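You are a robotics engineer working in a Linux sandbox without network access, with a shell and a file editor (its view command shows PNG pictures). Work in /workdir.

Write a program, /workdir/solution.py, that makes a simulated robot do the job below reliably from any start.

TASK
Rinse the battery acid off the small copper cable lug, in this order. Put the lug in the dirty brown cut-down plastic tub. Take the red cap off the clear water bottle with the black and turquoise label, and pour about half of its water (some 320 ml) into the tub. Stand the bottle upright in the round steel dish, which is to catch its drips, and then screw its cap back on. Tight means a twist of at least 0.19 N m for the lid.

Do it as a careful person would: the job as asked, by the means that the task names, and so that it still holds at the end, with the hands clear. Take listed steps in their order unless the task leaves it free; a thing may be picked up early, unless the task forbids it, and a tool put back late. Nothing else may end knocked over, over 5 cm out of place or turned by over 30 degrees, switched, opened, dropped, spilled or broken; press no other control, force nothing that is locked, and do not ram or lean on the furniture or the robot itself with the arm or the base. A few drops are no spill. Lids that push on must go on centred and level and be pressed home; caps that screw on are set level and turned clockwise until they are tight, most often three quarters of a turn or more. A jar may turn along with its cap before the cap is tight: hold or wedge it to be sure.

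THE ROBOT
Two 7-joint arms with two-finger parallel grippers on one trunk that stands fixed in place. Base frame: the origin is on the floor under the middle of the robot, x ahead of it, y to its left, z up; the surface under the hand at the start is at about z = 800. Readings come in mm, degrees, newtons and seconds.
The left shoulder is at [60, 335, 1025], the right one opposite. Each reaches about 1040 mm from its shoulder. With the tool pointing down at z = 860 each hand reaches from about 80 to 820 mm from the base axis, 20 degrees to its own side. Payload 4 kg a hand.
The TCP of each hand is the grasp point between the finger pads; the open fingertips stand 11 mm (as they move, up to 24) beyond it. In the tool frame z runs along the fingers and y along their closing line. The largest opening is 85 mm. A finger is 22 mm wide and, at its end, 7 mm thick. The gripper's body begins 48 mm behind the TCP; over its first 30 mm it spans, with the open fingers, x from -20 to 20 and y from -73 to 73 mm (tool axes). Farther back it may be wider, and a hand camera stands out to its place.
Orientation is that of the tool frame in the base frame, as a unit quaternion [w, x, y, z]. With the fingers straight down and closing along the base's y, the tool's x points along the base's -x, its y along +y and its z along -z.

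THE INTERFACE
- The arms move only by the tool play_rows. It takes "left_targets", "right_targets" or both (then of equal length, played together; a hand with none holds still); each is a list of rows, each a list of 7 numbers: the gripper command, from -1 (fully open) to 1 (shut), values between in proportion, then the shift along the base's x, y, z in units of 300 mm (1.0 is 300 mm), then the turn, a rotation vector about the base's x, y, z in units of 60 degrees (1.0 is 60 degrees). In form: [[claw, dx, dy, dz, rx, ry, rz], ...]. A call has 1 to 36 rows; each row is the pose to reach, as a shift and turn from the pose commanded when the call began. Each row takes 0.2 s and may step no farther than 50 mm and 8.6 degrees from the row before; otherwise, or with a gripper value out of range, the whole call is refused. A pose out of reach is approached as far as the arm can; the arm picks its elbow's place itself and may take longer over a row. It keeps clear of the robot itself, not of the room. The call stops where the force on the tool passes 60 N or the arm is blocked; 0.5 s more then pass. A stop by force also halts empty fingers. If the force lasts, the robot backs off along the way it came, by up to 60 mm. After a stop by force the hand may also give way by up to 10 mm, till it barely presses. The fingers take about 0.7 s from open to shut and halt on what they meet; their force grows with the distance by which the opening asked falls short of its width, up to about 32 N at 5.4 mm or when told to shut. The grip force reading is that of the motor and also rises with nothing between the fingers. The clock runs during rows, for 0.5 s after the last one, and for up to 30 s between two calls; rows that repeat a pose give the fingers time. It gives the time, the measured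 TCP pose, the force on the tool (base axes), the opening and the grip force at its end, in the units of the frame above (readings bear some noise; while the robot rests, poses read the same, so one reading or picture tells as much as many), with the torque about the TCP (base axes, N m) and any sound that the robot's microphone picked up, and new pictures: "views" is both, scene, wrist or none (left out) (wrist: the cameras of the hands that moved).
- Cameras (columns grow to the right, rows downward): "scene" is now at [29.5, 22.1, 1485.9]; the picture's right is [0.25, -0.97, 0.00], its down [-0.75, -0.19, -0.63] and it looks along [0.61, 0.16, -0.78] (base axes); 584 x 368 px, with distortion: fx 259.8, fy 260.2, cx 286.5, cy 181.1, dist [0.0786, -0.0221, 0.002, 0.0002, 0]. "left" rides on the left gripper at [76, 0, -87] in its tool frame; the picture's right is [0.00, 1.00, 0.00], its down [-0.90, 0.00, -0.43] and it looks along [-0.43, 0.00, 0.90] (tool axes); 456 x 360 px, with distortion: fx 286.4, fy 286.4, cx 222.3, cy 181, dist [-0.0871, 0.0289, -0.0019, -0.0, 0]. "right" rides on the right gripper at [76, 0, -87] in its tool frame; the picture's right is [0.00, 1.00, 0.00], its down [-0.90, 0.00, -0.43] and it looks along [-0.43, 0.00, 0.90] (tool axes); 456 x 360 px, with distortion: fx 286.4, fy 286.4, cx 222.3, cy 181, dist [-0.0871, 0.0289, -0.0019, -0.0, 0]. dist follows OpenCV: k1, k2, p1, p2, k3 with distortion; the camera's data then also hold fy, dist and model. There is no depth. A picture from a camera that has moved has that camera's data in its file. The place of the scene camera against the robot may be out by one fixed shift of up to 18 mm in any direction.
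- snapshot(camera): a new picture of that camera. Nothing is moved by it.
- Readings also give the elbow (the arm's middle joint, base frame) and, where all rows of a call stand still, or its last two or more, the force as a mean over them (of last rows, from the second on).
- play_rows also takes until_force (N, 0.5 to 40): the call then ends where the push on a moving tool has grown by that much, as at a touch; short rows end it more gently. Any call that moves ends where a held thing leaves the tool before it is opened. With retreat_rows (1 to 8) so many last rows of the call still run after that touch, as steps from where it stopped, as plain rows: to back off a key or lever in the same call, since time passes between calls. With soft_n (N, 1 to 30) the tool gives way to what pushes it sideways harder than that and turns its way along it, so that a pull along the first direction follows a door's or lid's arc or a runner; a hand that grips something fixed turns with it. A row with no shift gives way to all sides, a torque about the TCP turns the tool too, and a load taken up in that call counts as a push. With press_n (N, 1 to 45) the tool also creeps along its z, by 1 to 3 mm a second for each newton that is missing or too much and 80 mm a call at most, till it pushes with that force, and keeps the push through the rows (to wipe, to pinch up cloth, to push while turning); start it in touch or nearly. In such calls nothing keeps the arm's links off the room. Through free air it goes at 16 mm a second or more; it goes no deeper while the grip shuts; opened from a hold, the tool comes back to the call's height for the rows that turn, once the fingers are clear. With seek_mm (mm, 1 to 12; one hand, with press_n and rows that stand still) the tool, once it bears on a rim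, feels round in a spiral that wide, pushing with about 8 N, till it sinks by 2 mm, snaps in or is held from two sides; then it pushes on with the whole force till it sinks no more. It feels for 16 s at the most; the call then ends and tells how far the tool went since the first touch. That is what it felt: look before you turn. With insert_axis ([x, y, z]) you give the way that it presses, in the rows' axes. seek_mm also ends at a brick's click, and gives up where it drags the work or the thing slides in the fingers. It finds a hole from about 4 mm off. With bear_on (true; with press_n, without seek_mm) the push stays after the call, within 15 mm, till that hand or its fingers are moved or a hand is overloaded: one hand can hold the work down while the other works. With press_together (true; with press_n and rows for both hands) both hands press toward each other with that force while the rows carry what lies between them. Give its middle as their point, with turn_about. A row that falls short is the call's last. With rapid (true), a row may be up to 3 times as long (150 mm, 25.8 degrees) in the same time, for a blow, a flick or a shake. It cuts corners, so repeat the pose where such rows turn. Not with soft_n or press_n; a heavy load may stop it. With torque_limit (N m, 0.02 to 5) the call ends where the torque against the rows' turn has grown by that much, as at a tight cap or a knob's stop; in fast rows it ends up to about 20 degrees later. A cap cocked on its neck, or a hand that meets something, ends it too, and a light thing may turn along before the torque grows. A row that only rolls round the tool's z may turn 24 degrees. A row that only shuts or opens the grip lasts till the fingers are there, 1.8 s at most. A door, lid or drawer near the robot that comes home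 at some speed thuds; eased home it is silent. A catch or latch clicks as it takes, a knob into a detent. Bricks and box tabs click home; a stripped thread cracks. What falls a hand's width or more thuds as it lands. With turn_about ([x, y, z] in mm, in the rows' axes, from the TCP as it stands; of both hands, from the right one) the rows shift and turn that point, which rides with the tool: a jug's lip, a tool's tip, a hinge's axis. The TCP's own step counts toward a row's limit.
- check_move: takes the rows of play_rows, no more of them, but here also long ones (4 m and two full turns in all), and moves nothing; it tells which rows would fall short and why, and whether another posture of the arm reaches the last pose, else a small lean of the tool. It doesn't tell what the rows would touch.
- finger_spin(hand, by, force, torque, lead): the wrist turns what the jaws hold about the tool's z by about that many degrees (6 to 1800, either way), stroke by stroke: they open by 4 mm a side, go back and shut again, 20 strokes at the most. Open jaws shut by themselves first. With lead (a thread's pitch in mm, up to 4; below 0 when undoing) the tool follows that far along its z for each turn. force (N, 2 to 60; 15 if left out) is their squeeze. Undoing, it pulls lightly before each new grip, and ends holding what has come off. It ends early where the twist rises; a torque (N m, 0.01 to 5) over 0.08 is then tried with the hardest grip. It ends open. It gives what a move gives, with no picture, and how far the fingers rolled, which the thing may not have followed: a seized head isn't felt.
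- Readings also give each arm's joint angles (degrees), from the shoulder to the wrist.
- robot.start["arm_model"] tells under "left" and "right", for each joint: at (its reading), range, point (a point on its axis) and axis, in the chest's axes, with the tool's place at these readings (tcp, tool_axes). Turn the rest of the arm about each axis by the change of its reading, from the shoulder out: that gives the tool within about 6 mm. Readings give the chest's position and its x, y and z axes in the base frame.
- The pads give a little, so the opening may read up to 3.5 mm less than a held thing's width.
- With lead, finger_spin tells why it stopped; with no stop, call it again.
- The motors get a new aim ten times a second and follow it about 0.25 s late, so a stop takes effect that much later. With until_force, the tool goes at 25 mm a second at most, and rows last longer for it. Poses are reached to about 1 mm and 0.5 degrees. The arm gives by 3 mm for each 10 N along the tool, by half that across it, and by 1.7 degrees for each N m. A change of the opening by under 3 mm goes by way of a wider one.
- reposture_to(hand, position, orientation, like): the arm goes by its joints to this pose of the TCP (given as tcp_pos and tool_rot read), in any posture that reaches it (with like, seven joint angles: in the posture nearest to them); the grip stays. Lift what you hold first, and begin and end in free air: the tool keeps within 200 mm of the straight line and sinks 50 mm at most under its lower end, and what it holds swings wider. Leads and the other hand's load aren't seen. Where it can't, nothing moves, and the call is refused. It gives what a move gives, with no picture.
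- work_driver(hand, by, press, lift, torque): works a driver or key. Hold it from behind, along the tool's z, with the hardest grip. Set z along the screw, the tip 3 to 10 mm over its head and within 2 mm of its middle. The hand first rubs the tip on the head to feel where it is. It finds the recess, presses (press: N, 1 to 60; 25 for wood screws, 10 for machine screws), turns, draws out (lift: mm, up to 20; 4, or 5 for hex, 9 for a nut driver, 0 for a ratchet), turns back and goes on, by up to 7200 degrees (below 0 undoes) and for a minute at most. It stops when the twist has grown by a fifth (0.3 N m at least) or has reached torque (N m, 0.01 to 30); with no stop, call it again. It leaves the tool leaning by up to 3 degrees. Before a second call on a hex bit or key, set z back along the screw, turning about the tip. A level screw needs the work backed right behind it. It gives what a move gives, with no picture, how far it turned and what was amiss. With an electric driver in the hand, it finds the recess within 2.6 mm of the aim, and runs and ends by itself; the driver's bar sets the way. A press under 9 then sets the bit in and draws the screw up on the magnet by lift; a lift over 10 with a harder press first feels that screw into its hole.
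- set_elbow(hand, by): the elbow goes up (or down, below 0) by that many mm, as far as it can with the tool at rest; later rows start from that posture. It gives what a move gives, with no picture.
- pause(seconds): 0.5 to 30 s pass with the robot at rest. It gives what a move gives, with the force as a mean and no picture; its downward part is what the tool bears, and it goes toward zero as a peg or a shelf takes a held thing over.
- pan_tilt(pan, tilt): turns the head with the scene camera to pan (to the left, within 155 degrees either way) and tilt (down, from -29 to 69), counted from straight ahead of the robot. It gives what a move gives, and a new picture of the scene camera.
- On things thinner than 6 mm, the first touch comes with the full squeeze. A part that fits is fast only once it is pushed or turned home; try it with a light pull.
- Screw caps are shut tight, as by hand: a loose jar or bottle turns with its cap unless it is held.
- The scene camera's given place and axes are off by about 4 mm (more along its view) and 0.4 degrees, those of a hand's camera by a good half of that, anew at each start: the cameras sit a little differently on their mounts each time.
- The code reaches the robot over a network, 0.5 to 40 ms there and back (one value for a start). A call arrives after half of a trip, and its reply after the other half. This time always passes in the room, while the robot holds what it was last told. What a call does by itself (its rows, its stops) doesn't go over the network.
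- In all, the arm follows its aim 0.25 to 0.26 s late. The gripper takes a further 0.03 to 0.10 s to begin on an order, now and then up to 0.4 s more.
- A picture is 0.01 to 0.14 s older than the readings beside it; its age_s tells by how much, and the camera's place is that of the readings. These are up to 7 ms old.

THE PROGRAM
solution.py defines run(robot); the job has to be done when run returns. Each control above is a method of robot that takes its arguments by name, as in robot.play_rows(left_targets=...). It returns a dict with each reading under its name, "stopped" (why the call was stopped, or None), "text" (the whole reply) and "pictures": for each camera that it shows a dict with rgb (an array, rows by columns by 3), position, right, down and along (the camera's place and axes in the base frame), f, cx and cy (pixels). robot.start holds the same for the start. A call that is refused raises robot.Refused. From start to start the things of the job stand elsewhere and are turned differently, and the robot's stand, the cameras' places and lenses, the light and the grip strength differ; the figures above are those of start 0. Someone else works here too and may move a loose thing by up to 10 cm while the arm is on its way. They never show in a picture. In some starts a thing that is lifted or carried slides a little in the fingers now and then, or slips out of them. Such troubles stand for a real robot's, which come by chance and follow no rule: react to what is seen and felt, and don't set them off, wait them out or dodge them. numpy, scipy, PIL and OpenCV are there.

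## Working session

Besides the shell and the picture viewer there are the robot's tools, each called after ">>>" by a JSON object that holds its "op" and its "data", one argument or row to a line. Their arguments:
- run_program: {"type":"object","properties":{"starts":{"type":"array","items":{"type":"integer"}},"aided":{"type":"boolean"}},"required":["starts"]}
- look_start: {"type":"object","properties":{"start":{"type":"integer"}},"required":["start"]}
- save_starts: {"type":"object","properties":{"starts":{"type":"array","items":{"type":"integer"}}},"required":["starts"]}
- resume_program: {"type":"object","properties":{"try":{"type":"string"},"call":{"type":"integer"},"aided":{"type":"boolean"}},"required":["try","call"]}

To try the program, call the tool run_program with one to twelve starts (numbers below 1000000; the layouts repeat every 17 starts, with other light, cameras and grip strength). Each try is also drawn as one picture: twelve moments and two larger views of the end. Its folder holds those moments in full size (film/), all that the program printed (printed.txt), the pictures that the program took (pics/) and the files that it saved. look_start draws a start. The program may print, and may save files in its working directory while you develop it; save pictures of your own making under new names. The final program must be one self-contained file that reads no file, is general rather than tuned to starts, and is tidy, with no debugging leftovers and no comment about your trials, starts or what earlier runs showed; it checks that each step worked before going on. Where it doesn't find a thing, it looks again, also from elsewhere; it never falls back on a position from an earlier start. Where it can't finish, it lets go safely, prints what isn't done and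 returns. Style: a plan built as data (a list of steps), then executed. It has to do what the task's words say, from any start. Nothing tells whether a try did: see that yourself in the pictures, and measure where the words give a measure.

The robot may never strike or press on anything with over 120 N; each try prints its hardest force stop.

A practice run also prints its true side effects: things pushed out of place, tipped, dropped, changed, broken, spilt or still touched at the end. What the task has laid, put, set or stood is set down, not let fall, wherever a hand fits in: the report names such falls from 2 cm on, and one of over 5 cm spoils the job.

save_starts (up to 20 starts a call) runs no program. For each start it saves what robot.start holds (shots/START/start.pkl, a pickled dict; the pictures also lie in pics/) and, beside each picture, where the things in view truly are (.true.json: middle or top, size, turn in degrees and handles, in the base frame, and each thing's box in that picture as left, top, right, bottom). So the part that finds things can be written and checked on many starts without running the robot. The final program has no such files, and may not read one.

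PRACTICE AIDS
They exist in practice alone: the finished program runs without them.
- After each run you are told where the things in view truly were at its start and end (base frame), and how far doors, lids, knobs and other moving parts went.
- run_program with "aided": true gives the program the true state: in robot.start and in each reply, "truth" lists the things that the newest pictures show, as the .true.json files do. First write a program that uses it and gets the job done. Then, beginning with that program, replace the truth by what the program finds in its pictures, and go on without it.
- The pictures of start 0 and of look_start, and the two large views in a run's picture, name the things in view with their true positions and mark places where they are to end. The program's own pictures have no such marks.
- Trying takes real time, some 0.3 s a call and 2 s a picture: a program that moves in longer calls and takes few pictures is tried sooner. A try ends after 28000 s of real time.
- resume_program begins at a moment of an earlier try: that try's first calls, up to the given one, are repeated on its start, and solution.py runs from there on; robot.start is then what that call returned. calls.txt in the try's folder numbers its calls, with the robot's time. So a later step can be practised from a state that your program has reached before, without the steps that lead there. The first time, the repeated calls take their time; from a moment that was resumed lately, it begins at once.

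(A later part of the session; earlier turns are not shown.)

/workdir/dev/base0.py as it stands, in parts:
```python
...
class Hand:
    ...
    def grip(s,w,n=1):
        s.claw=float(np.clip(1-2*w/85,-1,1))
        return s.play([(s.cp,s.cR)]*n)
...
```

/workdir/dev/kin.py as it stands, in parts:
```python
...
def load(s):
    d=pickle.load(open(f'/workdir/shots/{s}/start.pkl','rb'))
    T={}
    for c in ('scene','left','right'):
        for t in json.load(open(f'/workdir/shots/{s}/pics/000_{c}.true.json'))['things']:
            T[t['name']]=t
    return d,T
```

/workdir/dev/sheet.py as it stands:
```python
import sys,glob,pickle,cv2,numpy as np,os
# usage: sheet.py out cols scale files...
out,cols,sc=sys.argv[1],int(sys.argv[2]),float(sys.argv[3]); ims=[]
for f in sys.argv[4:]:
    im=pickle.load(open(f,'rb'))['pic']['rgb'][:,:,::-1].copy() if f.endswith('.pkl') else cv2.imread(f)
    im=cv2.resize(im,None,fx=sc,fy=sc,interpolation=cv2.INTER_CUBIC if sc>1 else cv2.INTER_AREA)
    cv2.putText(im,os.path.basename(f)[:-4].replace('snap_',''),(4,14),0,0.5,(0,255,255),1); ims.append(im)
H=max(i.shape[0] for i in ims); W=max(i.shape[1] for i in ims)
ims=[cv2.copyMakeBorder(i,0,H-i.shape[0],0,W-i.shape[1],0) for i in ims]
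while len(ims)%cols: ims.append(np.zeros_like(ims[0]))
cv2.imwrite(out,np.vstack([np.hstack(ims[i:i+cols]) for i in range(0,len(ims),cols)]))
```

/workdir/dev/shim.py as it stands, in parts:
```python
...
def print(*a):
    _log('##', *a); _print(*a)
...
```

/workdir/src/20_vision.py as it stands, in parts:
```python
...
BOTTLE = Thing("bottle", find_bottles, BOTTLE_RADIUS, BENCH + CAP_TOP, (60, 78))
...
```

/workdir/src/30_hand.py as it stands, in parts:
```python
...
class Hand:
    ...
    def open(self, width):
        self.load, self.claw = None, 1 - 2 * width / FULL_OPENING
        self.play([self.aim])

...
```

```bash
cd /workdir; sed -n '/put the lug/,/take hold/p' runs/009_start7/log.txt | cut -c1-220 | head -70; echo; sed -n '/stand the bottle/,$p' runs/009_start7/log.txt | cut -c1-220; grep -i -E "crack|sound|thud|click|heard" runs/009_start*/log.txt | head
```

```text
===== put the lug in the tub
  18.4 play_r r 1  p[ 399.8 -500.1 1199.6] w31.5 F[ 0.1 -0.4  0.3] T[0.0, 0.01, -0.02] q[-18 -12   7  97   2  66   0]
  21.9 play_r r 15  p[ 325.   -78.3 1099.1] w31.5 F[ 0.5  0.2 -0.6] T[-0.02, 0.05, 0.0] q[ 11 -14 -24 115 -13  49  15]
  21.9 snap 0 right lug [360. -52. 805.] y112.0 t0; tub [ 465. -331.  837.] y51.0 t0; bottle [448. 395. 921.] y-172.0 t0; lid [ 448.  395. 1035.] y-172.0 t0; dish [623.  40. 822.] y-34.0 t1
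      spot lug (array([357.8, -50.3, 804. ]), np.float64(0.91), 112) ERR [-2.2  1.7] shift [0. 0. 0.]
  21.9 snap 1 right lug [360. -52. 805.] y112.0 t0; tub [ 465. -331.  837.] y51.0 t0; bottle [448. 395. 921.] y-172.0 t0; lid [ 448.  395. 1035.] y-172.0 t0; dish [623.  40. 822.] y-34.0 t1
      spot tub None ERR None shift [0. 0. 0.]
  25.5 play_r r 14  p[357.1 -49.5 886. ] w31.5 F[-0.1 -0.3 -0.3] T[0.03, 0.02, 0.0] q[ 25  27 -25 107  15  49  54]
  25.5 snap 2 right lug [360. -52. 805.] y112.0 t0; tub [ 465. -331.  837.] y51.0 t0; bottle [448. 395. 921.] y-172.0 t0; lid [ 448.  395. 1035.] y-172.0 t0; dish [623.  40. 822.] y-34.0 t1
      spot lug (array([355.9, -49.3, 804. ]), np.float64(0.82), 112) ERR [-4.1  2.7] shift [0. 0. 0.]
  26.6 play_r r 2  p[355.7 -48.6 847.1] w31.5 F[ 0.1  0.3 -0.6] T[0.0, -0.03, 0.0] q[ 27  31 -23 110  18  43  52]
  28.2 play_r r 5 {'until_force': 6} p[356.1 -49.  828.3] w31.5 F[-0.1  0.3 -1.3] T[0.0, -0.01, -0.01] q[ 28  33 -22 111  19  40  51]
  29.3 play_r r 1  p[358.4 -46.9 833.2] w0.0 F[ 2.6  1.2 10.1] T[0.05, 0.0, 0.0] q[ 28  33 -22 110  19  40  51]
## Tried to put the lug in the tub, but the fingers shut to 0 mm, which is not the lug.
  30.3 play_r r 9  p[355.  -48.  839.4] w0.0 F[-0.4  1.  -0.4] T[0.0, -0.03, 0.0] q[ 27  32 -23 110  18  41  51]
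      > stopped in row 3 (right hand): the held thing left the tool; the commanded pose is now the measured one
## Tried to put the lug in the tub, but the right hand did not get there: stopped in row 3 (right hand): the held thing left the tool; the commanded pose is now the measured one.
  32.6 play_r r 9  p[ 354.2  -47.6 1098.6] w0.0 F[ 1.1 -0.7  0.1] T[-0.02, 0.02, -0.01] q[ 22  15 -30  81   8  86  61]
  33.7 play_r r 1  p[ 353.9  -47.5 1098.5] w32.3 F[ 0.6 -0.7 -0.2] T[-0.01, 0.0, 0.0] q[ 22  15 -30  81   8  86  61]
  37.1 play_r r 14  p[ 319.5  -85.3 1097.8] w32.3 F[ 0.  -0.1  0. ] T[-0.03, 0.02, -0.03] q[  8 -16 -24 116 -16  50  18]
  37.1 snap 3 right lug [359. -53. 805.] y113.0 t0; tub [ 465. -331.  837.] y51.0 t0; bottle [448. 395. 921.] y-172.0 t0; lid [ 448.  395. 1035.] y-172.0 t0; dish [623.  40. 822.] y-34.0 t1
      spot lug (array([356.6, -50.9, 804. ]), np.float64(0.92), 113) ERR [-2.4  2.1] shift [0. 0. 0.]
  37.1 snap 4 right lug [359. -53. 805.] y113.0 t0; tub [ 465. -331.  837.] y51.0 t0; bottle [448. 395. 921.] y-172.0 t0; lid [ 448.  395. 1035.] y-172.0 t0; dish [623.  40. 822.] y-34.0 t1
      spot tub None ERR None shift [0. 0. 0.]
  40.7 play_r r 14  p[355.3 -52.9 883.8] w32.3 F[ 0.2 -1.  -0.4] T[-0.02, 0.0, 0.02] q[ 24  27 -26 108  16  49  54]
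  40.7 snap 5 right lug [359. -53. 805.] y113.0 t0; tub [ 465. -331.  837.] y51.0 t0; bottle [448. 395. 921.] y-172.0 t0; lid [ 448.  395. 1035.] y-172.0 t0; dish [623.  40. 822.] y-34.0 t1
      spot lug (array([354.4, -49.9, 804. ]), np.float64(0.84), 113) ERR [-4.6  3.1] shift [0. 0. 0.]
  41.9 play_r r 2  p[354.  -50.2 846.7] w32.3 F[-0.1  0.6  0.8] T[0.01, 0.01, 0.0] q[ 26  31 -24 110  18  43  52]
  43.4 play_r r 5 {'until_force': 6} p[353.7 -51.3 825.7] w32.3 F[ 0.  -0.6 -0.6] T[0.01, 0.01, -0.01] q[ 27  33 -23 111  20  39  51]
  44.5 play_r r 1  p[353.5 -51.4 827.6] w9.5 F[ 0.4 -0.3  4.1] T[-0.08, 0.0, -0.02] q[ 27  33 -23 111  20  40  51]
  46.5 play_r r 7  p[353.9 -51.8 924.6] w9.3 F[-0.8 -0.3  0.8] T[-0.02, 0.0, -0.04] q[ 22  24 -28 104  13  56  57]
  51.4 play_r r 22  p[ 471.9 -335.5  922.5] w9.3 F[-0.3 -0.3  0.2] T[0.0, 0.0, -0.03] q[  1  22   3 104  -2  54   3]
  51.4 snap 6 right lug [ 469. -335.  899.] y0.0 t15; tub [ 465. -331.  837.] y51.0 t0; bottle [448. 395. 921.] y-172.0 t0; lid [ 448.  395. 1035.] y-172.0 t0
      spot tub (array([ 464.5, -330.3,  872. ]), np.float32(0.98), 0) ERR [-0.5  0.7] shift [0. 0. 0.]
  52.4 play_r r 2  p[ 463.3 -330.6  905.5] w9.3 F[-0.1 -0.4  0. ] T[0.01, 0.02, 0.01] q[  2  22   3 107  -2  51   3]
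  57.0 play_r r 19 {'until_force': 4} p[ 464.2 -331.8  833.9] w9.3 F[-0.1 -0.5  0.2] T[-0.02, 0.01, 0.01] q[  1  30   3 112  -2  38   4]
      > stopped in row 19 (right hand): the force on the tool changed by as much as was asked; the commanded pose now lies on the row's line, as far along as the tool got
  58.0 play_r r 1  p[ 464.2 -331.8  833.8] w15.8 F[ 0.6  0.  -0.7] T[0.02, 0.01, 0.0] q[  1  30   3 112  -2  38   4]
  60.1 play_r r 8  p[ 465.3 -330.2  925.2] w15.8 F[-1.4  0.2 -0.2] T[0.05, 0.0, 0.0] q[  2  21   3 105  -2  55   2]
  61.0 play_r r 1  p[ 465.3 -330.2  925.1] w32.0 F[ 0.4 -0.3  0.9] T[0.0, 0.0, 0.03] q[  2  21   3 105  -1  55   2]
  61.9 play_r r 2  p[ 464.2 -329.5  965.5] w32.0 F[-1.2 -0.3  0.1] T[0.0, 0.03, 0.02] q[  2  18   3 101  -1  62   2]
  61.9 snap 7 right lug [ 461. -334.  809.] y-1.0 t0; tub [ 465. -331.  837.] y51.0 t0; bottle [448. 395. 921.] y-172.0 t0; lid [ 448.  395. 1035.] y-172.0 t0
## copper area 623.3600000000001
===== take hold of the bottle

===== stand the bottle in the dish
 205.4 play_r l 14  p[ 647.3  192.6 1199.5] w34.4 F[-0.7 -0.1  0.3] T[-0.01, 0.02, -0.02] q[  4  20 -14  62   7  68  -4]
 205.4 snap 18 left lug [ 461. -334.  809.] y-1.0 t0; tub [ 465. -331.  837.] y51.0 t0; bottle [ 326. -308. 1018.] y-168.0 t0; lid [ 647.  193. 1185.] y56.0 t0; dish [623.  40. 822.] y-34.0 t1
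      spot dish (array([622.2,  37.3, 841. ]), np.float64(0.86), 0) ERR [-0.8 -2.7] shift [ 1.1 -0.8  0.6]
 211.3 play_r r 26  p[ 622.1   37.2 1005.8] w65.3 F[-0.2  0.1 -4.2] T[-0.01, -0.01, 0.01] q[-26  63 -71 105  15  -8  49]
 212.4 play_r r 3  p[622.3  37.  963.4] w65.3 F[ 0.3  1.2 -4.2] T[-0.01, 0.02, -0.03] q[-25  68 -69 106  18 -11  51]
 212.4 snap 19 left lug [ 461. -334.  809.] y-1.0 t0; tub [ 465. -331.  837.] y51.0 t0; bottle [623.  38. 975.] y175.0 t0; lid [ 647.  192. 1185.] y56.0 t0; dish [623.  40. 822.] y-34.0 t1
      spot dish None ERR None shift [ 1.1 -0.8  0.6]
 213.6 play_r r 3  p[ 622.5   35.2 1005.4] w65.3 F[-0.3 -0.3 -3.2] T[0.09, -0.01, -0.03] q[-26  63 -71 105  16  -8  49]
 215.9 play_r r 9  p[ 559.   -91.1 1051.3] w65.3 F[ 0.5  0.7 -3.1] T[0.02, -0.02, -0.02] q[-51  62 -85 117  18   3  48]
## Tried to stand the bottle in the dish, but the dish is not where it was.
 216.8 play_r l 2  p[ 638.1  175.4 1200.2] w34.4 F[ 0.   0.2 -1.1] T[-0.03, 0.0, 0.01] q[  5  19 -15  63   7  68  -3]
 216.8 snap 20 left lug [ 461. -334.  809.] y-1.0 t0; tub [ 465. -331.  837.] y51.0 t0; bottle [ 560.  -90. 1063.] y175.0 t0; lid [ 638.  176. 1185.] y54.0 t0; dish [623.  40. 822.] y-34.0 t1
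      spot dish (array([622.2,  38.3, 841. ]), np.float64(0.91), 0) ERR [-0.8 -1.7] shift [ 1.1 -0.8  0.6]
 219.3 play_r r 9  p[ 621.7   38.5 1004.9] w65.3 F[-0.1  0.7 -3.4] T[0.02, 0.02, 0.01] q[-20  55 -63 112   6 -25  46]
 220.4 play_r r 3  p[620.8  38.1 963.5] w65.3 F[-0.5  0.3 -4.7] T[0.03, -0.01, 0.04] q[-19  61 -61 113   9 -29  48]
 220.4 snap 21 left lug [ 461. -334.  809.] y-1.0 t0; tub [ 465. -331.  837.] y51.0 t0; bottle [621.  39. 975.] y165.0 t0; lid [ 638.  176. 1185.] y54.0 t0; dish [623.  40. 822.] y-34.0 t1
      spot dish (array([622.2,  40. , 841. ]), np.float64(0.67), 0) ERR [-0.8  0. ] shift [ 1.1 -0.8  0.6]
 223.4 play_r r 15 {'until_force': 3.5} p[621.6  37.8 924.9] w65.3 F[ 0.5  0.1 -2.4] T[0.01, 0.01, 0.02] q[-18  66 -59 113  12 -33  50]
      > stopped in row 12 (right hand): the force on the tool changed by as much as was asked; the commanded pose now lies on the row's line, as far along as the tool got
 224.9 play_r r 1  p[621.8  37.8 925.3] w84.7 F[-0.2  0.3 -0.2] T[-0.02, -0.02, 0.0] q[-18  66 -59 113  12 -33  50]
 225.9 play_r r 2  p[622.8  38.5 918.3] w84.7 F[-0.3  0.2  0.7] T[-0.02, -0.03, -0.01] q[-17  67 -59 113  12 -33  50]
 226.8 play_r r 2  p[621.5  39.4 919.4] w84.7 F[ 0.1 -0.7 -0.1] T[0.02, -0.01, -0.02] q[-17  66 -59 113  12 -33  50]
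 228.4 play_r r 1  p[621.5  38.9 920.1] w64.9 F[-2.3  0.6  3.2] T[0.04, 0.06, 0.02] q[-18  67 -59 113  13 -33  50]
      > heard: crack
 228.4 snap 22 left lug [ 461. -334.  809.] y-1.0 t0; tub [ 465. -331.  837.] y51.0 t0; bottle [622.  40. 936.] y164.0 t1; lid [ 638.  176. 1185.] y54.0 t0; dish [623.  40. 821.] y-34.0 t1
      spot dish (array([621.6,  41.4, 841. ]), np.float64(0.7), 0) ERR [-1.4  1.4] shift [ 1.1 -0.8  0.6]
===== set the cap on the neck
 230.2 play_r l 5  p[ 585.1   56.4 1158. ] w34.4 F[-0.9  0.  -0.2] T[-0.02, 0.01, -0.01] q[ 14  18 -19  72   9  61  -6]
 231.5 play_r l 4  p[ 586.4   58.7 1097.2] w34.4 F[-0.4  0.5  0.2] T[-0.07, 0.0, 0.0] q[ 14  19 -19  82   9  50  -6]
 231.5 snap 23 left lug [ 461. -334.  809.] y-1.0 t0; tub [ 465. -331.  837.] y51.0 t0; bottle [622.  40. 936.] y164.0 t1; lid [ 586.   59. 1083.] y42.0 t0; dish [623.  40. 822.] y-34.0 t1
## mouths [Find(place=array([ 619.8,   41.5, 1057. ]), score=0.3987780718008907, azimuth=0.0)] caps [Find(place=array([ 585.5,   59.3, 1093.2]), score=0.7787750530789441, azimuth=0.0)] tcp [ 586.4   58.7 1097.2] kin [ 62
 232.8 play_r l 3  p[ 619.    41.5 1090.9] w34.4 F[-0.5 -0.2 -0.3] T[0.01, 0.0, -0.06] q[ 16  24 -18  76  11  51  -7]
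 233.7 play_r l 2  p[ 621.4   41.  1092.8] w34.4 F[ 0.2 -0.1 -0.2] T[0.03, 0.01, 0.01] q[ 16  25 -18  75  11  52  -7]
 236.1 play_r l 9 {'until_force': 4} p[ 621.4   40.2 1068. ] w34.4 F[ 0.6 -0.4  0.8] T[0.04, 0.0, -0.02] q[ 16  25 -17  79  11  47  -8]
      > stopped in row 9 (left hand): the force on the tool changed by as much as was asked; the commanded pose now lies on the row's line, as far along as the tool got
## touch [ 621.4   40.2 1068. ] [ 620.7   41.  1092. ]
 237.1 play_r l 1  p[ 621.5   40.2 1067.8] w50.3 F[ 0.3 -0.1  0.7] T[0.03, 0.01, -0.03] q[ 16  25 -17  79  11  47  -8]
 237.1 snap 24 left lug [ 461. -334.  809.] y-1.0 t0; tub [ 465. -331.  837.] y51.0 t0; bottle [622.  40. 936.] y163.0 t1; lid [ 621.   40. 1053.] y42.0 t1; dish [623.  40. 822.] y-34.0 t1
      spot bottle (array([ 620.8,   41. , 1064. ]), 0.82, 0) ERR [-0.2  1. ] shift [ 1.1 -0.8  0.6]
===== screw the cap tight
 237.9 play_r l 1  p[ 621.5   40.2 1068. ] w50.3 F[0.4 0.  1. ] T[0.02, 0.01, -0.02] q[ 16  25 -17  79  11  47  -8]
 242.2 play_r l 19  p[ 621.    41.8 1067. ] w50.3 F[-0.3  0.3 -0.2] T[-0.01, 0.05, -0.01] q[ 42  33   5  64  24  68 -66]
 243.1 play_r l 2  p[ 621.1   41.  1068.3] w50.3 F[-0.9 -0.5  0.3] T[0.03, -0.01, -0.04] q[ 42  33   5  64  24  69 -66]
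 244.2 play_r l 1  p[ 621.1   40.8 1068.3] w34.4 F[-0.2  0.4  0. ] T[-0.08, -0.03, -0.02] q[ 42  33   5  64  24  69 -66]
 248.2 play_r l 17 {'torque_limit': 0.25} p[ 621.    41.2 1066.9] w34.4 F[ 2.2 -2.   2.2] T[0.11, -0.38, -0.02] q[ -4  39 -40  63   1  66  53]
## turned 100.18237803736648 False [ 0.1 -0.4 -0. ]
 249.1 play_r l 1  p[ 620.9   42.2 1065.1] w50.2 F[-0.1  0.1 -0.7] T[0.02, 0.02, -0.01] q[ -4  39 -40  63   1  66  53]
 256.9 play_r l 36  p[ 621.6   42.7 1065.9] w50.2 F[ 1.  -0.3  0.4] T[0.05, -0.04, -0.01] q[ 43  33   7  65  23  67 -65]
 257.8 play_r l 2  p[ 621.1   42.9 1066. ] w50.2 F[ 0.5  0.3 -0.5] T[-0.02, -0.05, 0.02] q[ 43  33   7  65  23  68 -66]
 258.7 play_r l 2  p[ 620.6   39.5 1066.3] w50.2 F[-0.7 -0.5 -0.3] T[0.02, 0.0, 0.04] q[ 43  33   7  64  23  68 -66]
 259.8 play_r l 1  p[ 621.3   40.3 1066.8] w33.8 F[0.2 0.5 0.5] T[-0.01, 0.02, -0.01] q[ 43  33   7  64  23  68 -66]
 264.0 play_r l 17 {'torque_limit': 0.25} p[ 621.    41.6 1065.8] w33.8 F[ 1.8 -1.2  2.6] T[0.06, -0.2, 0.01] q[ -5  39 -41  63   1  66  53]
## turned 200.4218003511669 False [ 0.1 -0.2  0. ]
 264.9 play_r l 1  p[ 620.9   42.6 1064.6] w49.9 F[-0.5 -0.4 -0.1] T[0.0, 0.01, -0.01] q[ -5  40 -41  62   1  67  53]
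 272.6 play_r l 36  p[ 621.7   41.9 1065.4] w49.9 F[1.4 0.7 0.2] T[-0.02, 0.0, 0.01] q[ 43  33   6  65  24  67 -65]
 273.6 play_r l 2  p[ 621.8   42.1 1064.5] w49.9 F[-1.  -0.1 -0.5] T[0.05, 0.03, -0.02] q[ 43  33   7  65  24  68 -66]
 274.5 play_r l 2  p[ 619.9   40.3 1064.3] w49.9 F[-0.3 -0.6 -0.6] T[0.01, 0.01, 0.0] q[ 43  33   7  65  24  68 -66]
 275.6 play_r l 1  p[ 620.4   40.5 1064.8] w33.9 F[ 1.  -1.   0.1] T[-0.01, -0.01, 0.03] q[ 43  33   7  65  24  68 -66]
 278.6 play_r l 17 {'torque_limit': 0.25} p[ 621.1   41.2 1064. ] w33.9 F[-0.8  0.5  0.6] T[0.02, -0.03, -0.32] q[  8  27 -24  78   4  48  14]
      > stopped in row 12 (left hand): the torque grew by the amount asked; the commanded pose is now the measured one
## turned 265.0175931422015 True [ 0.  -0.  -0.3]
 279.6 play_r l 2  p[ 621.5   41.5 1064. ] w33.9 F[ 0.2 -0.6  0.6] T[0.01, -0.01, 0.17] q[  7  27 -25  78   4  48  15]
##     [ 0.  -0.   0.2]
 280.5 play_r l 2  p[ 621.7   41.6 1064. ] w33.9 F[ 1.5 -0.7 -1. ] T[-0.01, 0.07, 0.35] q[  6  28 -26  78   3  48  18]
##     [-0.   0.1  0.3]
 281.4 play_r l 2  p[ 621.1   41.5 1064.2] w33.9 F[ 0.6 -0.5  1.5] T[0.01, -0.05, 0.35] q[  5  28 -27  77   3  49  20]
##     [ 0.  -0.1  0.3]
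 282.4 play_r l 2  p[ 621.3   41.5 1064.1] w33.9 F[ 1.  -1.4 -0.5] T[-0.01, -0.01, 0.39] q[  4  28 -28  77   2  49  23]
##     [-0.  -0.   0.4]
 283.3 play_r l 2  p[ 621.6   41.7 1064. ] w33.9 F[ 0.1 -0.2  0.2] T[-0.01, -0.01, 0.53] q[  3  29 -29  76   2  50  25]
##     [-0.  -0.   0.5]
===== take the hands away
 284.4 play_r l 1  p[ 621.    41.7 1064.3] w60.0 F[-0.3  0.1 -0.4] T[-0.01, 0.02, -0.02] q[  2  29 -30  76   1  50  26]
 285.3 play_r l 2  p[ 621.   42. 1100.] w60.0 F[ 0.7  0.9 -1.1] T[-0.04, 0.02, -0.03] q[  3  28 -29  70   1  57  26]
 286.7 play_r r 1  p[622.2  38.4 920.3] w85.4 F[ 0.  -0.2  0. ] T[0.02, -0.03, -0.04] q[-17  66 -58 113  12 -34  50]
 289.2 play_r r 10  p[559.1 -45.5 954.3] w85.4 F[-0.3 -0.7 -0.2] T[-0.01, -0.02, 0.01] q[-32  60 -63 128  16 -35  48]
 290.1 play_r r 2  p[ 560.3  -46.5 1014.7] w85.4 F[-0.1 -1.  -0.5] T[0.0, 0.04, -0.01] q[-36  52 -70 126  11 -27  44]
 291.7 play_r l 5  p[ 577.    65.2 1199.3] w60.0 F[-0.1  0.4  0.3] T[-0.02, 0.02, 0.01] q[ 13  17 -20  67   8  67  -5]
 291.7 snap 25 left lug [ 461. -334.  809.] y-1.0 t0; tub [ 465. -331.  837.] y51.0 t0; bottle [623.  39. 936.] y162.0 t1; lid [ 621.   39. 1050.] y131.0 t1; dish [622.  40. 822.] y-34.0 t1
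## The job is done.
runs/009_start7/log.txt:      > heard: crack
```

View /workdir/runs/009_start7/film.png

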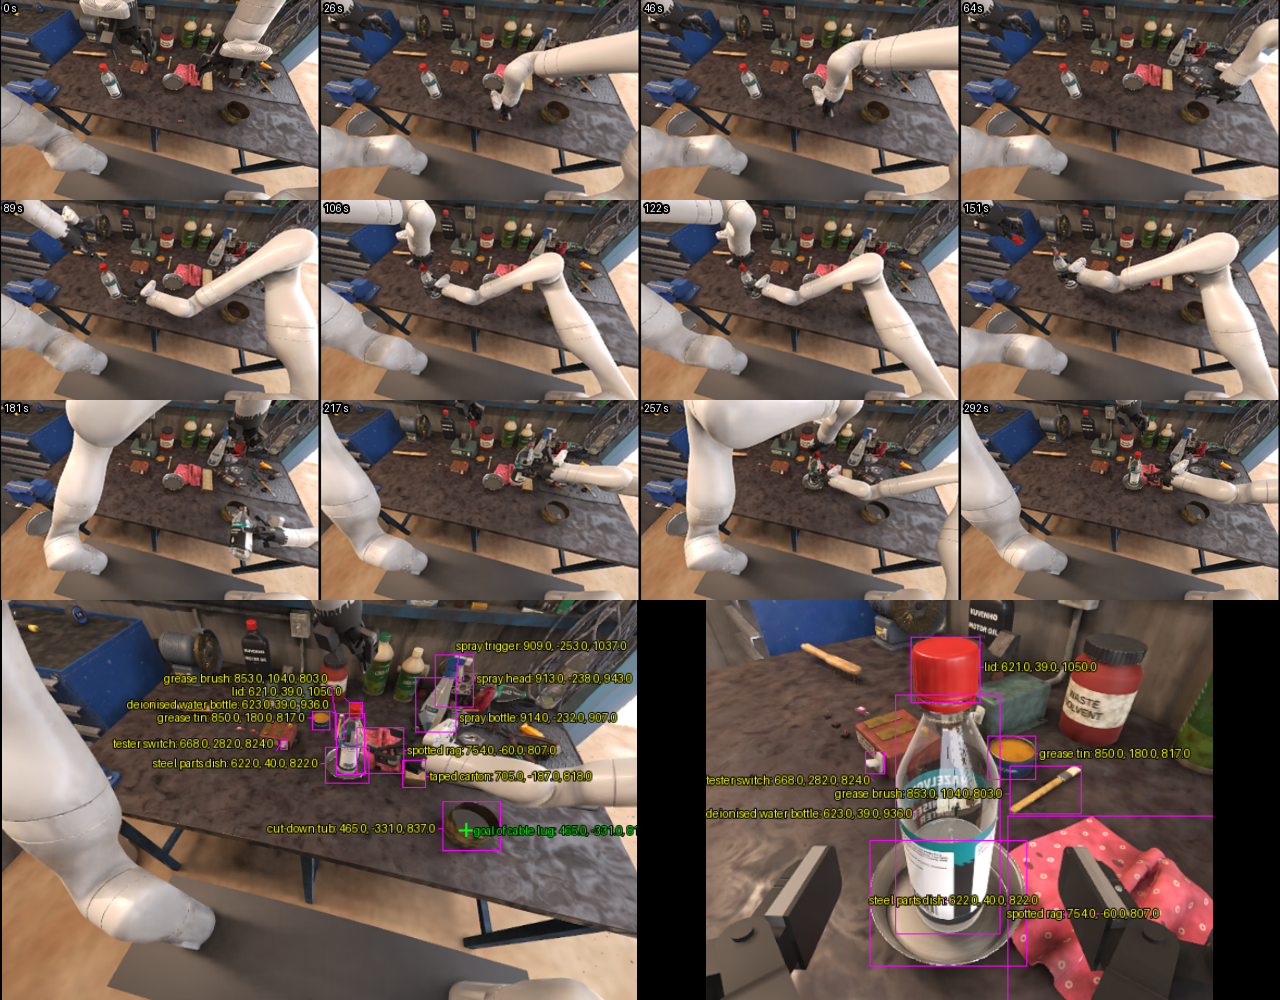

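```bash
cd /workdir
grep -E "play_r r 1  |until_force" runs/009_start1/log.txt | cut -c1-120 | head -24; grep -E "spot lug" runs/009_start1/log.txt | cut -c1-120|head -4; sed -n '/put the lug/,/take hold/p' runs/009_start0/log.txt | cut -c1-170 | head -16;  sed -n '/put the lug/,/take hold/p' runs/009_start9/log.txt | cut -c1-170 | head -16
python3 - <<'E'
import pickle,glob
for s in (0,7,9):
    for f in sorted(glob.glob(f'/workdir/runs/009_start{s}/snap*')):
        d=pickle.load(open(f,'rb'))['state']; 
        if d['right_opening']>60 and d['right_opening']<75: print(s,f[-22:],d['right_opening'],d['right_grasp_force'],d['left_opening'],d['left_grasp_force'])
E
ls runs/009_start9/*.pkl | tail -14 | xargs -n1 basename | tr '\n' ' '
python3 - <<'E'
import pickle,glob,cv2,numpy as np
ims=[]
for f in ['009_start7/snap_002*','009_start1/snap_002*','009_start0/snap_002*','009_start9/snap_00[45]_right*']:
    im=pickle.load(open(sorted(glob.glob('/workdir/runs/'+f))[-1],'rb'))['pic']['rgb'][130:250,170:284,::-1]
    ims.append(cv2.resize(im,None,fx=4,fy=4,interpolation=cv2.INTER_CUBIC))
cv2.imwrite('/workdir/view/b.png',np.hstack(ims))
E
python3 dev/sheet.py view/a.png 4 1 runs/009_start7/snap_007* runs/009_start7/snap_01[6-9]* runs/009_start7/snap_022* $(ls runs/009_start9/*pour*.pkl | head -6)
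```

```text
  19.0 play_r r 1  p[ 400.2 -499.7 1199.9] w32.5 F[-0.8  0.6  0.7] T[0.01, 0.0, 0.02] q[-17 -12   8  97   2  66   0]
  30.6 play_r r 5 {'until_force': 6} p[ 512.3 -421.   829.6] w32.5 F[-0.2  0.1  0.7] T[-0.02, -0.03, 0.0] q[-52  37 -36 
  31.7 play_r r 1  p[ 512.3 -421.   829.7] w0.0 F[ 0.4  0.2 -0.2] T[-0.01, 0.01, -0.03] q[-52  37 -36 124 -25   4  73]
  35.4 play_r r 1  p[ 512.9 -420.8 1102.2] w31.8 F[-0.4 -0.3  0. ] T[-0.01, -0.03, -0.01] q[-52   7 -29  98 -22  56  54]
  46.8 play_r r 5 {'until_force': 6} p[ 512.9 -420.3  828.8] w31.8 F[-0.1 -1.1 -0.1] T[-0.03, -0.01, -0.02] q[-53  38 -3
  47.9 play_r r 1  p[ 512.8 -420.3  828.9] w0.0 F[-0.2  0.   0.2] T[0.01, 0.02, -0.01] q[-53  38 -37 124 -13   3  61]
  51.7 play_r r 1  p[ 512.9 -421.2 1099.4] w32.1 F[ 0.1 -0.6 -0.2] T[0.01, -0.01, 0.02] q[-63   8 -42  98 -19  55  53]
  63.4 play_r r 5 {'until_force': 6} p[ 512.7 -418.4  829.1] w32.1 F[ 0.2 -0.4  0.1] T[0.01, 0.02, 0.01] q[-55  39 -39 1
  64.5 play_r r 1  p[ 512.6 -418.4  829.1] w0.1 F[-0.2 -0.8 -0.5] T[0.01, -0.02, -0.02] q[-54  38 -39 124   1   5  50]
  68.2 play_r r 1  p[ 513.8 -418.3 1099.8] w31.8 F[-0.4  0.  -1.2] T[-0.02, -0.03, 0.0] q[-75  13 -59  97 -12  55  48]
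  81.1 play_r r 5 {'until_force': 6} p[ 512.2 -415.9  828.5] w31.8 F[-0.1  0.  -0.1] T[0.04, 0.01, 0.04] q[-56  40 -42 1
  82.3 play_r r 1  p[ 512.2 -416.   828.5] w0.1 F[ 0.4 -0.2  0. ] T[0.01, 0.02, -0.02] q[-56  40 -42 123  18   5  34]
  86.7 play_r r 1  p[ 510.3 -415.  1100.2] w31.9 F[-0.2  0.2 -0.3] T[0.01, 0.02, -0.01] q[-85  19 -76  97   0  54  39]
  95.3 play_r r 5 {'until_force': 6} p[ 511.3 -414.6  828.5] w31.9 F[-0.4  1.   0.2] T[0.0, -0.01, -0.03] q[-169  -45 -1
  96.4 play_r r 1  p[ 511.3 -414.7  828.5] w0.0 F[ 0.3 -1.1 -0.1] T[0.02, 0.0, 0.01] q[-169  -45 -120  123  -88   63  13
      spot lug (array([ 525.8, -414.8,  804. ]), np.float64(0.93), -155) ERR [1.8 3.2] shift [0. 0. 0.]
      spot lug (array([ 524.9, -415.6,  804. ]), np.float64(0.61), -158) ERR [0.9 2.4] shift [0. 0. 0.]
      spot lug (array([ 525.2, -414.1,  804. ]), np.float64(0.9), -155) ERR [1.2 3.9] shift [0. 0. 0.]
      spot lug (array([ 524.8, -415.5,  804. ]), np.float64(0.6), -157) ERR [0.8 2.5] shift [0. 0. 0.]
===== put the lug in the tub
  19.2 play_r r 1  p[ 400.3 -499.7 1199.8] w31.5 F[-0.4 -0.2 -0.6] T[0.0, -0.02, 0.0] q[-17 -12   8  96   2  66   0]
  21.3 play_r r 8  p[ 506.4 -316.2 1099. ] w31.5 F[ 0.4 -0.2  1. ] T[-0.02, 0.0, 0.0] q[ -4  -2  -6 106  -1  46   2]
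  21.3 snap 0 right lug [ 548. -312.  805.] y-95.0 t0; tub [557. -84. 837.] y81.0 t0; bottle [430. 364. 921.] y-12.0 t0; lid [ 430.  364. 1035.] y-12.0 t0
      spot lug (array([ 547. , -309.7,  804. ]), np.float64(0.93), 84) ERR [-1.   2.3] shift [0. 0. 0.]
  21.3 snap 1 right lug [ 548. -312.  805.] y-95.0 t0; tub [557. -84. 837.] y81.0 t0; bottle [430. 364. 921.] y-12.0 t0; lid [ 430.  364. 1035.] y-12.0 t0
      spot tub None ERR None shift [0. 0. 0.]
  25.5 play_r r 17  p[ 547.1 -309.1  884.5] w31.5 F[ 0.1  0.1 -0.1] T[0.0, 0.03, -0.01] q[ -7  34 -14  92  10  55  73]
  25.5 snap 2 right lug [ 548. -312.  805.] y-95.0 t0; tub [557. -84. 837.] y81.0 t0; bottle [430. 364. 921.] y-12.0 t0; lid [ 430.  364. 1035.] y-12.0 t0
      spot lug (array([ 547.7, -312. ,  804. ]), np.float64(0.76), 84) ERR [-0.3  0. ] shift [0. 0. 0.]
  26.6 play_r r 2  p[ 547.2 -311.7  848. ] w31.5 F[-0.1  1.   0.7] T[-0.01, 0.02, 0.03] q[ -7  37 -14  94  11  50  73]
  28.1 play_r r 5 {'until_force': 6} p[ 547.9 -312.7  828.2] w31.5 F[-0.2  0.4 -0.2] T[-0.01, 0.01, -0.01] q[ -7  39 -13  95  12  47  72]
  29.2 play_r r 1  p[ 548.  -312.9  830.5] w7.1 F[-0.9 -0.3  4.2] T[-0.03, 0.06, 0.03] q[ -7  39 -13  95  12  47  72]
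  30.4 play_r r 7  p[ 547.6 -310.5  849.3] w0.0 F[0.6 0.5 2.4] T[-0.1, -0.01, -0.02] q[ -7  37 -14  94  11  49  73]
      > stopped in row 4 (right hand): the held thing left the tool; the commanded pose is now the measured one
## Tried to put the lug in the tub, but the lug slipped out of the fingers.
===== put the lug in the tub
  29.1 play_r r 1  p[ 400.3 -499.5 1200.3] w32.1 F[0.3 0.1 1.3] T[0.02, -0.02, -0.03] q[-17 -12   8  96   2  66   0]
  30.7 play_r r 5  p[ 436.6 -433.8 1099.3] w32.1 F[0.5 1.9 0.5] T[0.0, -0.01, 0.01] q[-12 -10   3 113   0  47   1]
  30.7 snap 2 right lug [ 475. -437.  805.] y112.0 t0; tub [ 475. -130.  837.] y58.0 t0; bottle [491.  22. 921.] y-151.0 t0
      spot lug (array([ 477. , -437.2,  804. ]), np.float64(0.93), 110) ERR [ 2.  -0.2] shift [0. 0. 0.]
  30.7 snap 3 right lug [ 475. -437.  805.] y112.0 t0; tub [ 475. -130.  837.] y58.0 t0; bottle [491.  22. 921.] y-151.0 t0
      spot tub None ERR None shift [0. 0. 0.]
  33.9 play_r r 12  p[ 477.2 -437.6  885.5] w32.1 F[-0.5 -0.9  0.2] T[-0.02, -0.01, -0.01] q[-14  27   1 103   0  50 -55]
  33.9 snap 4 right lug [ 475. -437.  805.] y112.0 t0; tub [ 475. -130.  837.] y58.0 t0; bottle [491.  22. 921.] y-151.0 t0
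      spot lug (array([ 475.2, -439. ,  804. ]), np.float64(0.65), 111) ERR [ 0.2 -2. ] shift [0. 0. 0.]
  35.0 play_r r 2  p[ 475.3 -438.5  848.1] w32.1 F[-1.1 -0.2 -0.1] T[0.01, 0.0, 0.02] q[-14  30   1 106   0  43 -53]
  36.5 play_r r 5 {'until_force': 6} p[ 474.6 -438.9  827.5] w32.1 F[-0.6  1.1 -0.3] T[0.05, 0.0, 0.0] q[-14  33   1 108  -1  40 -53]
  37.6 play_r r 1  p[ 474.6 -439.   828.5] w9.4 F[0.5 0.8 0.8] T[-0.01, 0.02, 0.04] q[-14  33   1 108  -1  40 -53]
  39.2 play_r r 7  p[ 475.  -439.   885.1] w0.2 F[-0.4  0.4  0.2] T[-0.04, -0.03, 0.0] q[-14  27   2 104  -1  49 -53]
      > stopped in row 6 (right hand): the held thing left the tool; the commanded pose is now the measured one
## Tried to put the lug in the tub, but the lug slipped out of the fingers.
0 15_left_hold_bottl.pkl 70.2 31.7 85.1 0.1
0 snap_016_left_pour.pkl 69.8 30.9 34.2 31.9
0 snap_017_left_pour.pkl 70.2 31.7 34.2 31.5
0 18_left_stand_bott.pkl 70.0 30.7 34.2 31.9
0 19_left_stand_bott.pkl 70.0 31.2 34.2 31.6
0 20_left_stand_bott.pkl 70.1 31.2 34.2 31.9
0 21_left_set_cap_on.pkl 70.1 30.5 34.2 31.7
0 22_left_set_cap_on.pkl 70.1 30.5 49.8 0.1
7 15_left_hold_bottl.pkl 70.0 42.8 85.3 0.0
7 snap_016_left_pour.pkl 66.5 35.5 34.4 43.5
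7 snap_017_left_pour.pkl 66.5 35.6 34.4 43.5
7 18_left_stand_bott.pkl 65.3 39.2 34.4 43.0
7 19_left_stand_bott.pkl 65.3 39.4 34.4 43.2
7 20_left_stand_bott.pkl 65.3 39.4 34.4 42.5
7 21_left_stand_bott.pkl 65.3 39.4 34.4 43.0
7 22_left_stand_bott.pkl 64.9 41.4 34.4 42.3
7 23_left_set_cap_on.pkl 64.9 41.0 34.4 43.3
7 24_left_set_cap_on.pkl 64.9 40.1 50.3 0.1
9 18_left_hold_bottl.pkl 69.7 32.4 85.1 0.0
9 snap_019_left_pour.pkl 68.6 29.1 33.9 32.3
9 snap_020_left_pour.pkl 69.2 29.6 33.9 33.2
9 snap_021_left_pour.pkl 68.8 29.6 33.9 33.0
9 nap_022_scene_pour.pkl 68.8 29.5 33.9 31.7
9 nap_023_scene_pour.pkl 68.8 29.6 33.9 32.6
9 snap_024_left_pour.pkl 68.8 29.4 33.9 32.7
9 snap_025_left_pour.pkl 68.8 29.2 33.9 33.1
9 snap_026_left_pour.pkl 68.8 29.3 33.9 32.3
9 snap_027_left_pour.pkl 68.8 29.5 33.9 32.2
9 snap_028_left_pour.pkl 68.8 29.8 33.9 32.7
9 snap_029_left_pour.pkl 68.8 29.3 33.9 32.5
9 nap_030_scene_pour.pkl 68.8 28.4 33.9 32.8
9 nap_031_scene_pour.pkl 68.8 29.3 33.9 32.7
9 snap_032_left_pour.pkl 68.8 29.1 33.9 33.2
9 snap_033_left_pour.pkl 68.8 29.3 33.9 32.4
9 snap_034_left_pour.pkl 68.8 29.1 33.9 32.3
9 snap_035_left_pour.pkl 68.8 29.0 33.9 32.5
9 snap_036_left_pour.pkl 68.8 29.0 33.9 32.4
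9 snap_037_left_pour.pkl 68.8 29.1 33.9 32.6
9 nap_038_scene_pour.pkl 68.8 29.0 33.9 32.7
9 nap_039_scene_pour.pkl 68.8 28.4 33.9 33.0
9 snap_040_left_pour.pkl 68.8 29.2 33.6 32.7
9 snap_041_left_pour.pkl 68.8 28.6 33.6 32.3
9 snap_042_left_pour.pkl 68.8 28.6 33.6 32.2
9 snap_043_left_pour.pkl 68.8 29.3 33.6 32.9
9 snap_044_left_pour.pkl 68.8 29.2 33.6 32.6
9 snap_045_left_pour.pkl 68.8 28.5 33.6 33.4
9 nap_046_scene_pour.pkl 68.8 29.4 33.6 33.2
9 nap_047_scene_pour.pkl 68.8 28.7 33.6 33.0
9 snap_048_left_pour.pkl 68.8 28.9 33.6 32.9
9 snap_049_left_pour.pkl 68.8 28.7 33.6 32.8
9 snap_050_left_pour.pkl 68.8 28.7 33.6 32.8
9 snap_051_left_pour.pkl 68.8 28.9 33.6 33.2
9 snap_052_left_pour.pkl 68.8 29.1 33.6 32.8
snap_039_scene_pour.pkl snap_040_left_pour.pkl snap_041_left_pour.pkl snap_042_left_pour.pkl snap_043_left_pour.pkl snap_044_left_pour.pkl snap_045_left_pour.pkl snap_046_scene_pour.pkl snap_047_scene_pour.pkl snap_048_left_pour.pkl snap_049_left_pour.pkl snap_050_left_pour.pkl snap_051_left_pour.pkl snap_052_left_pour.pkl 
```

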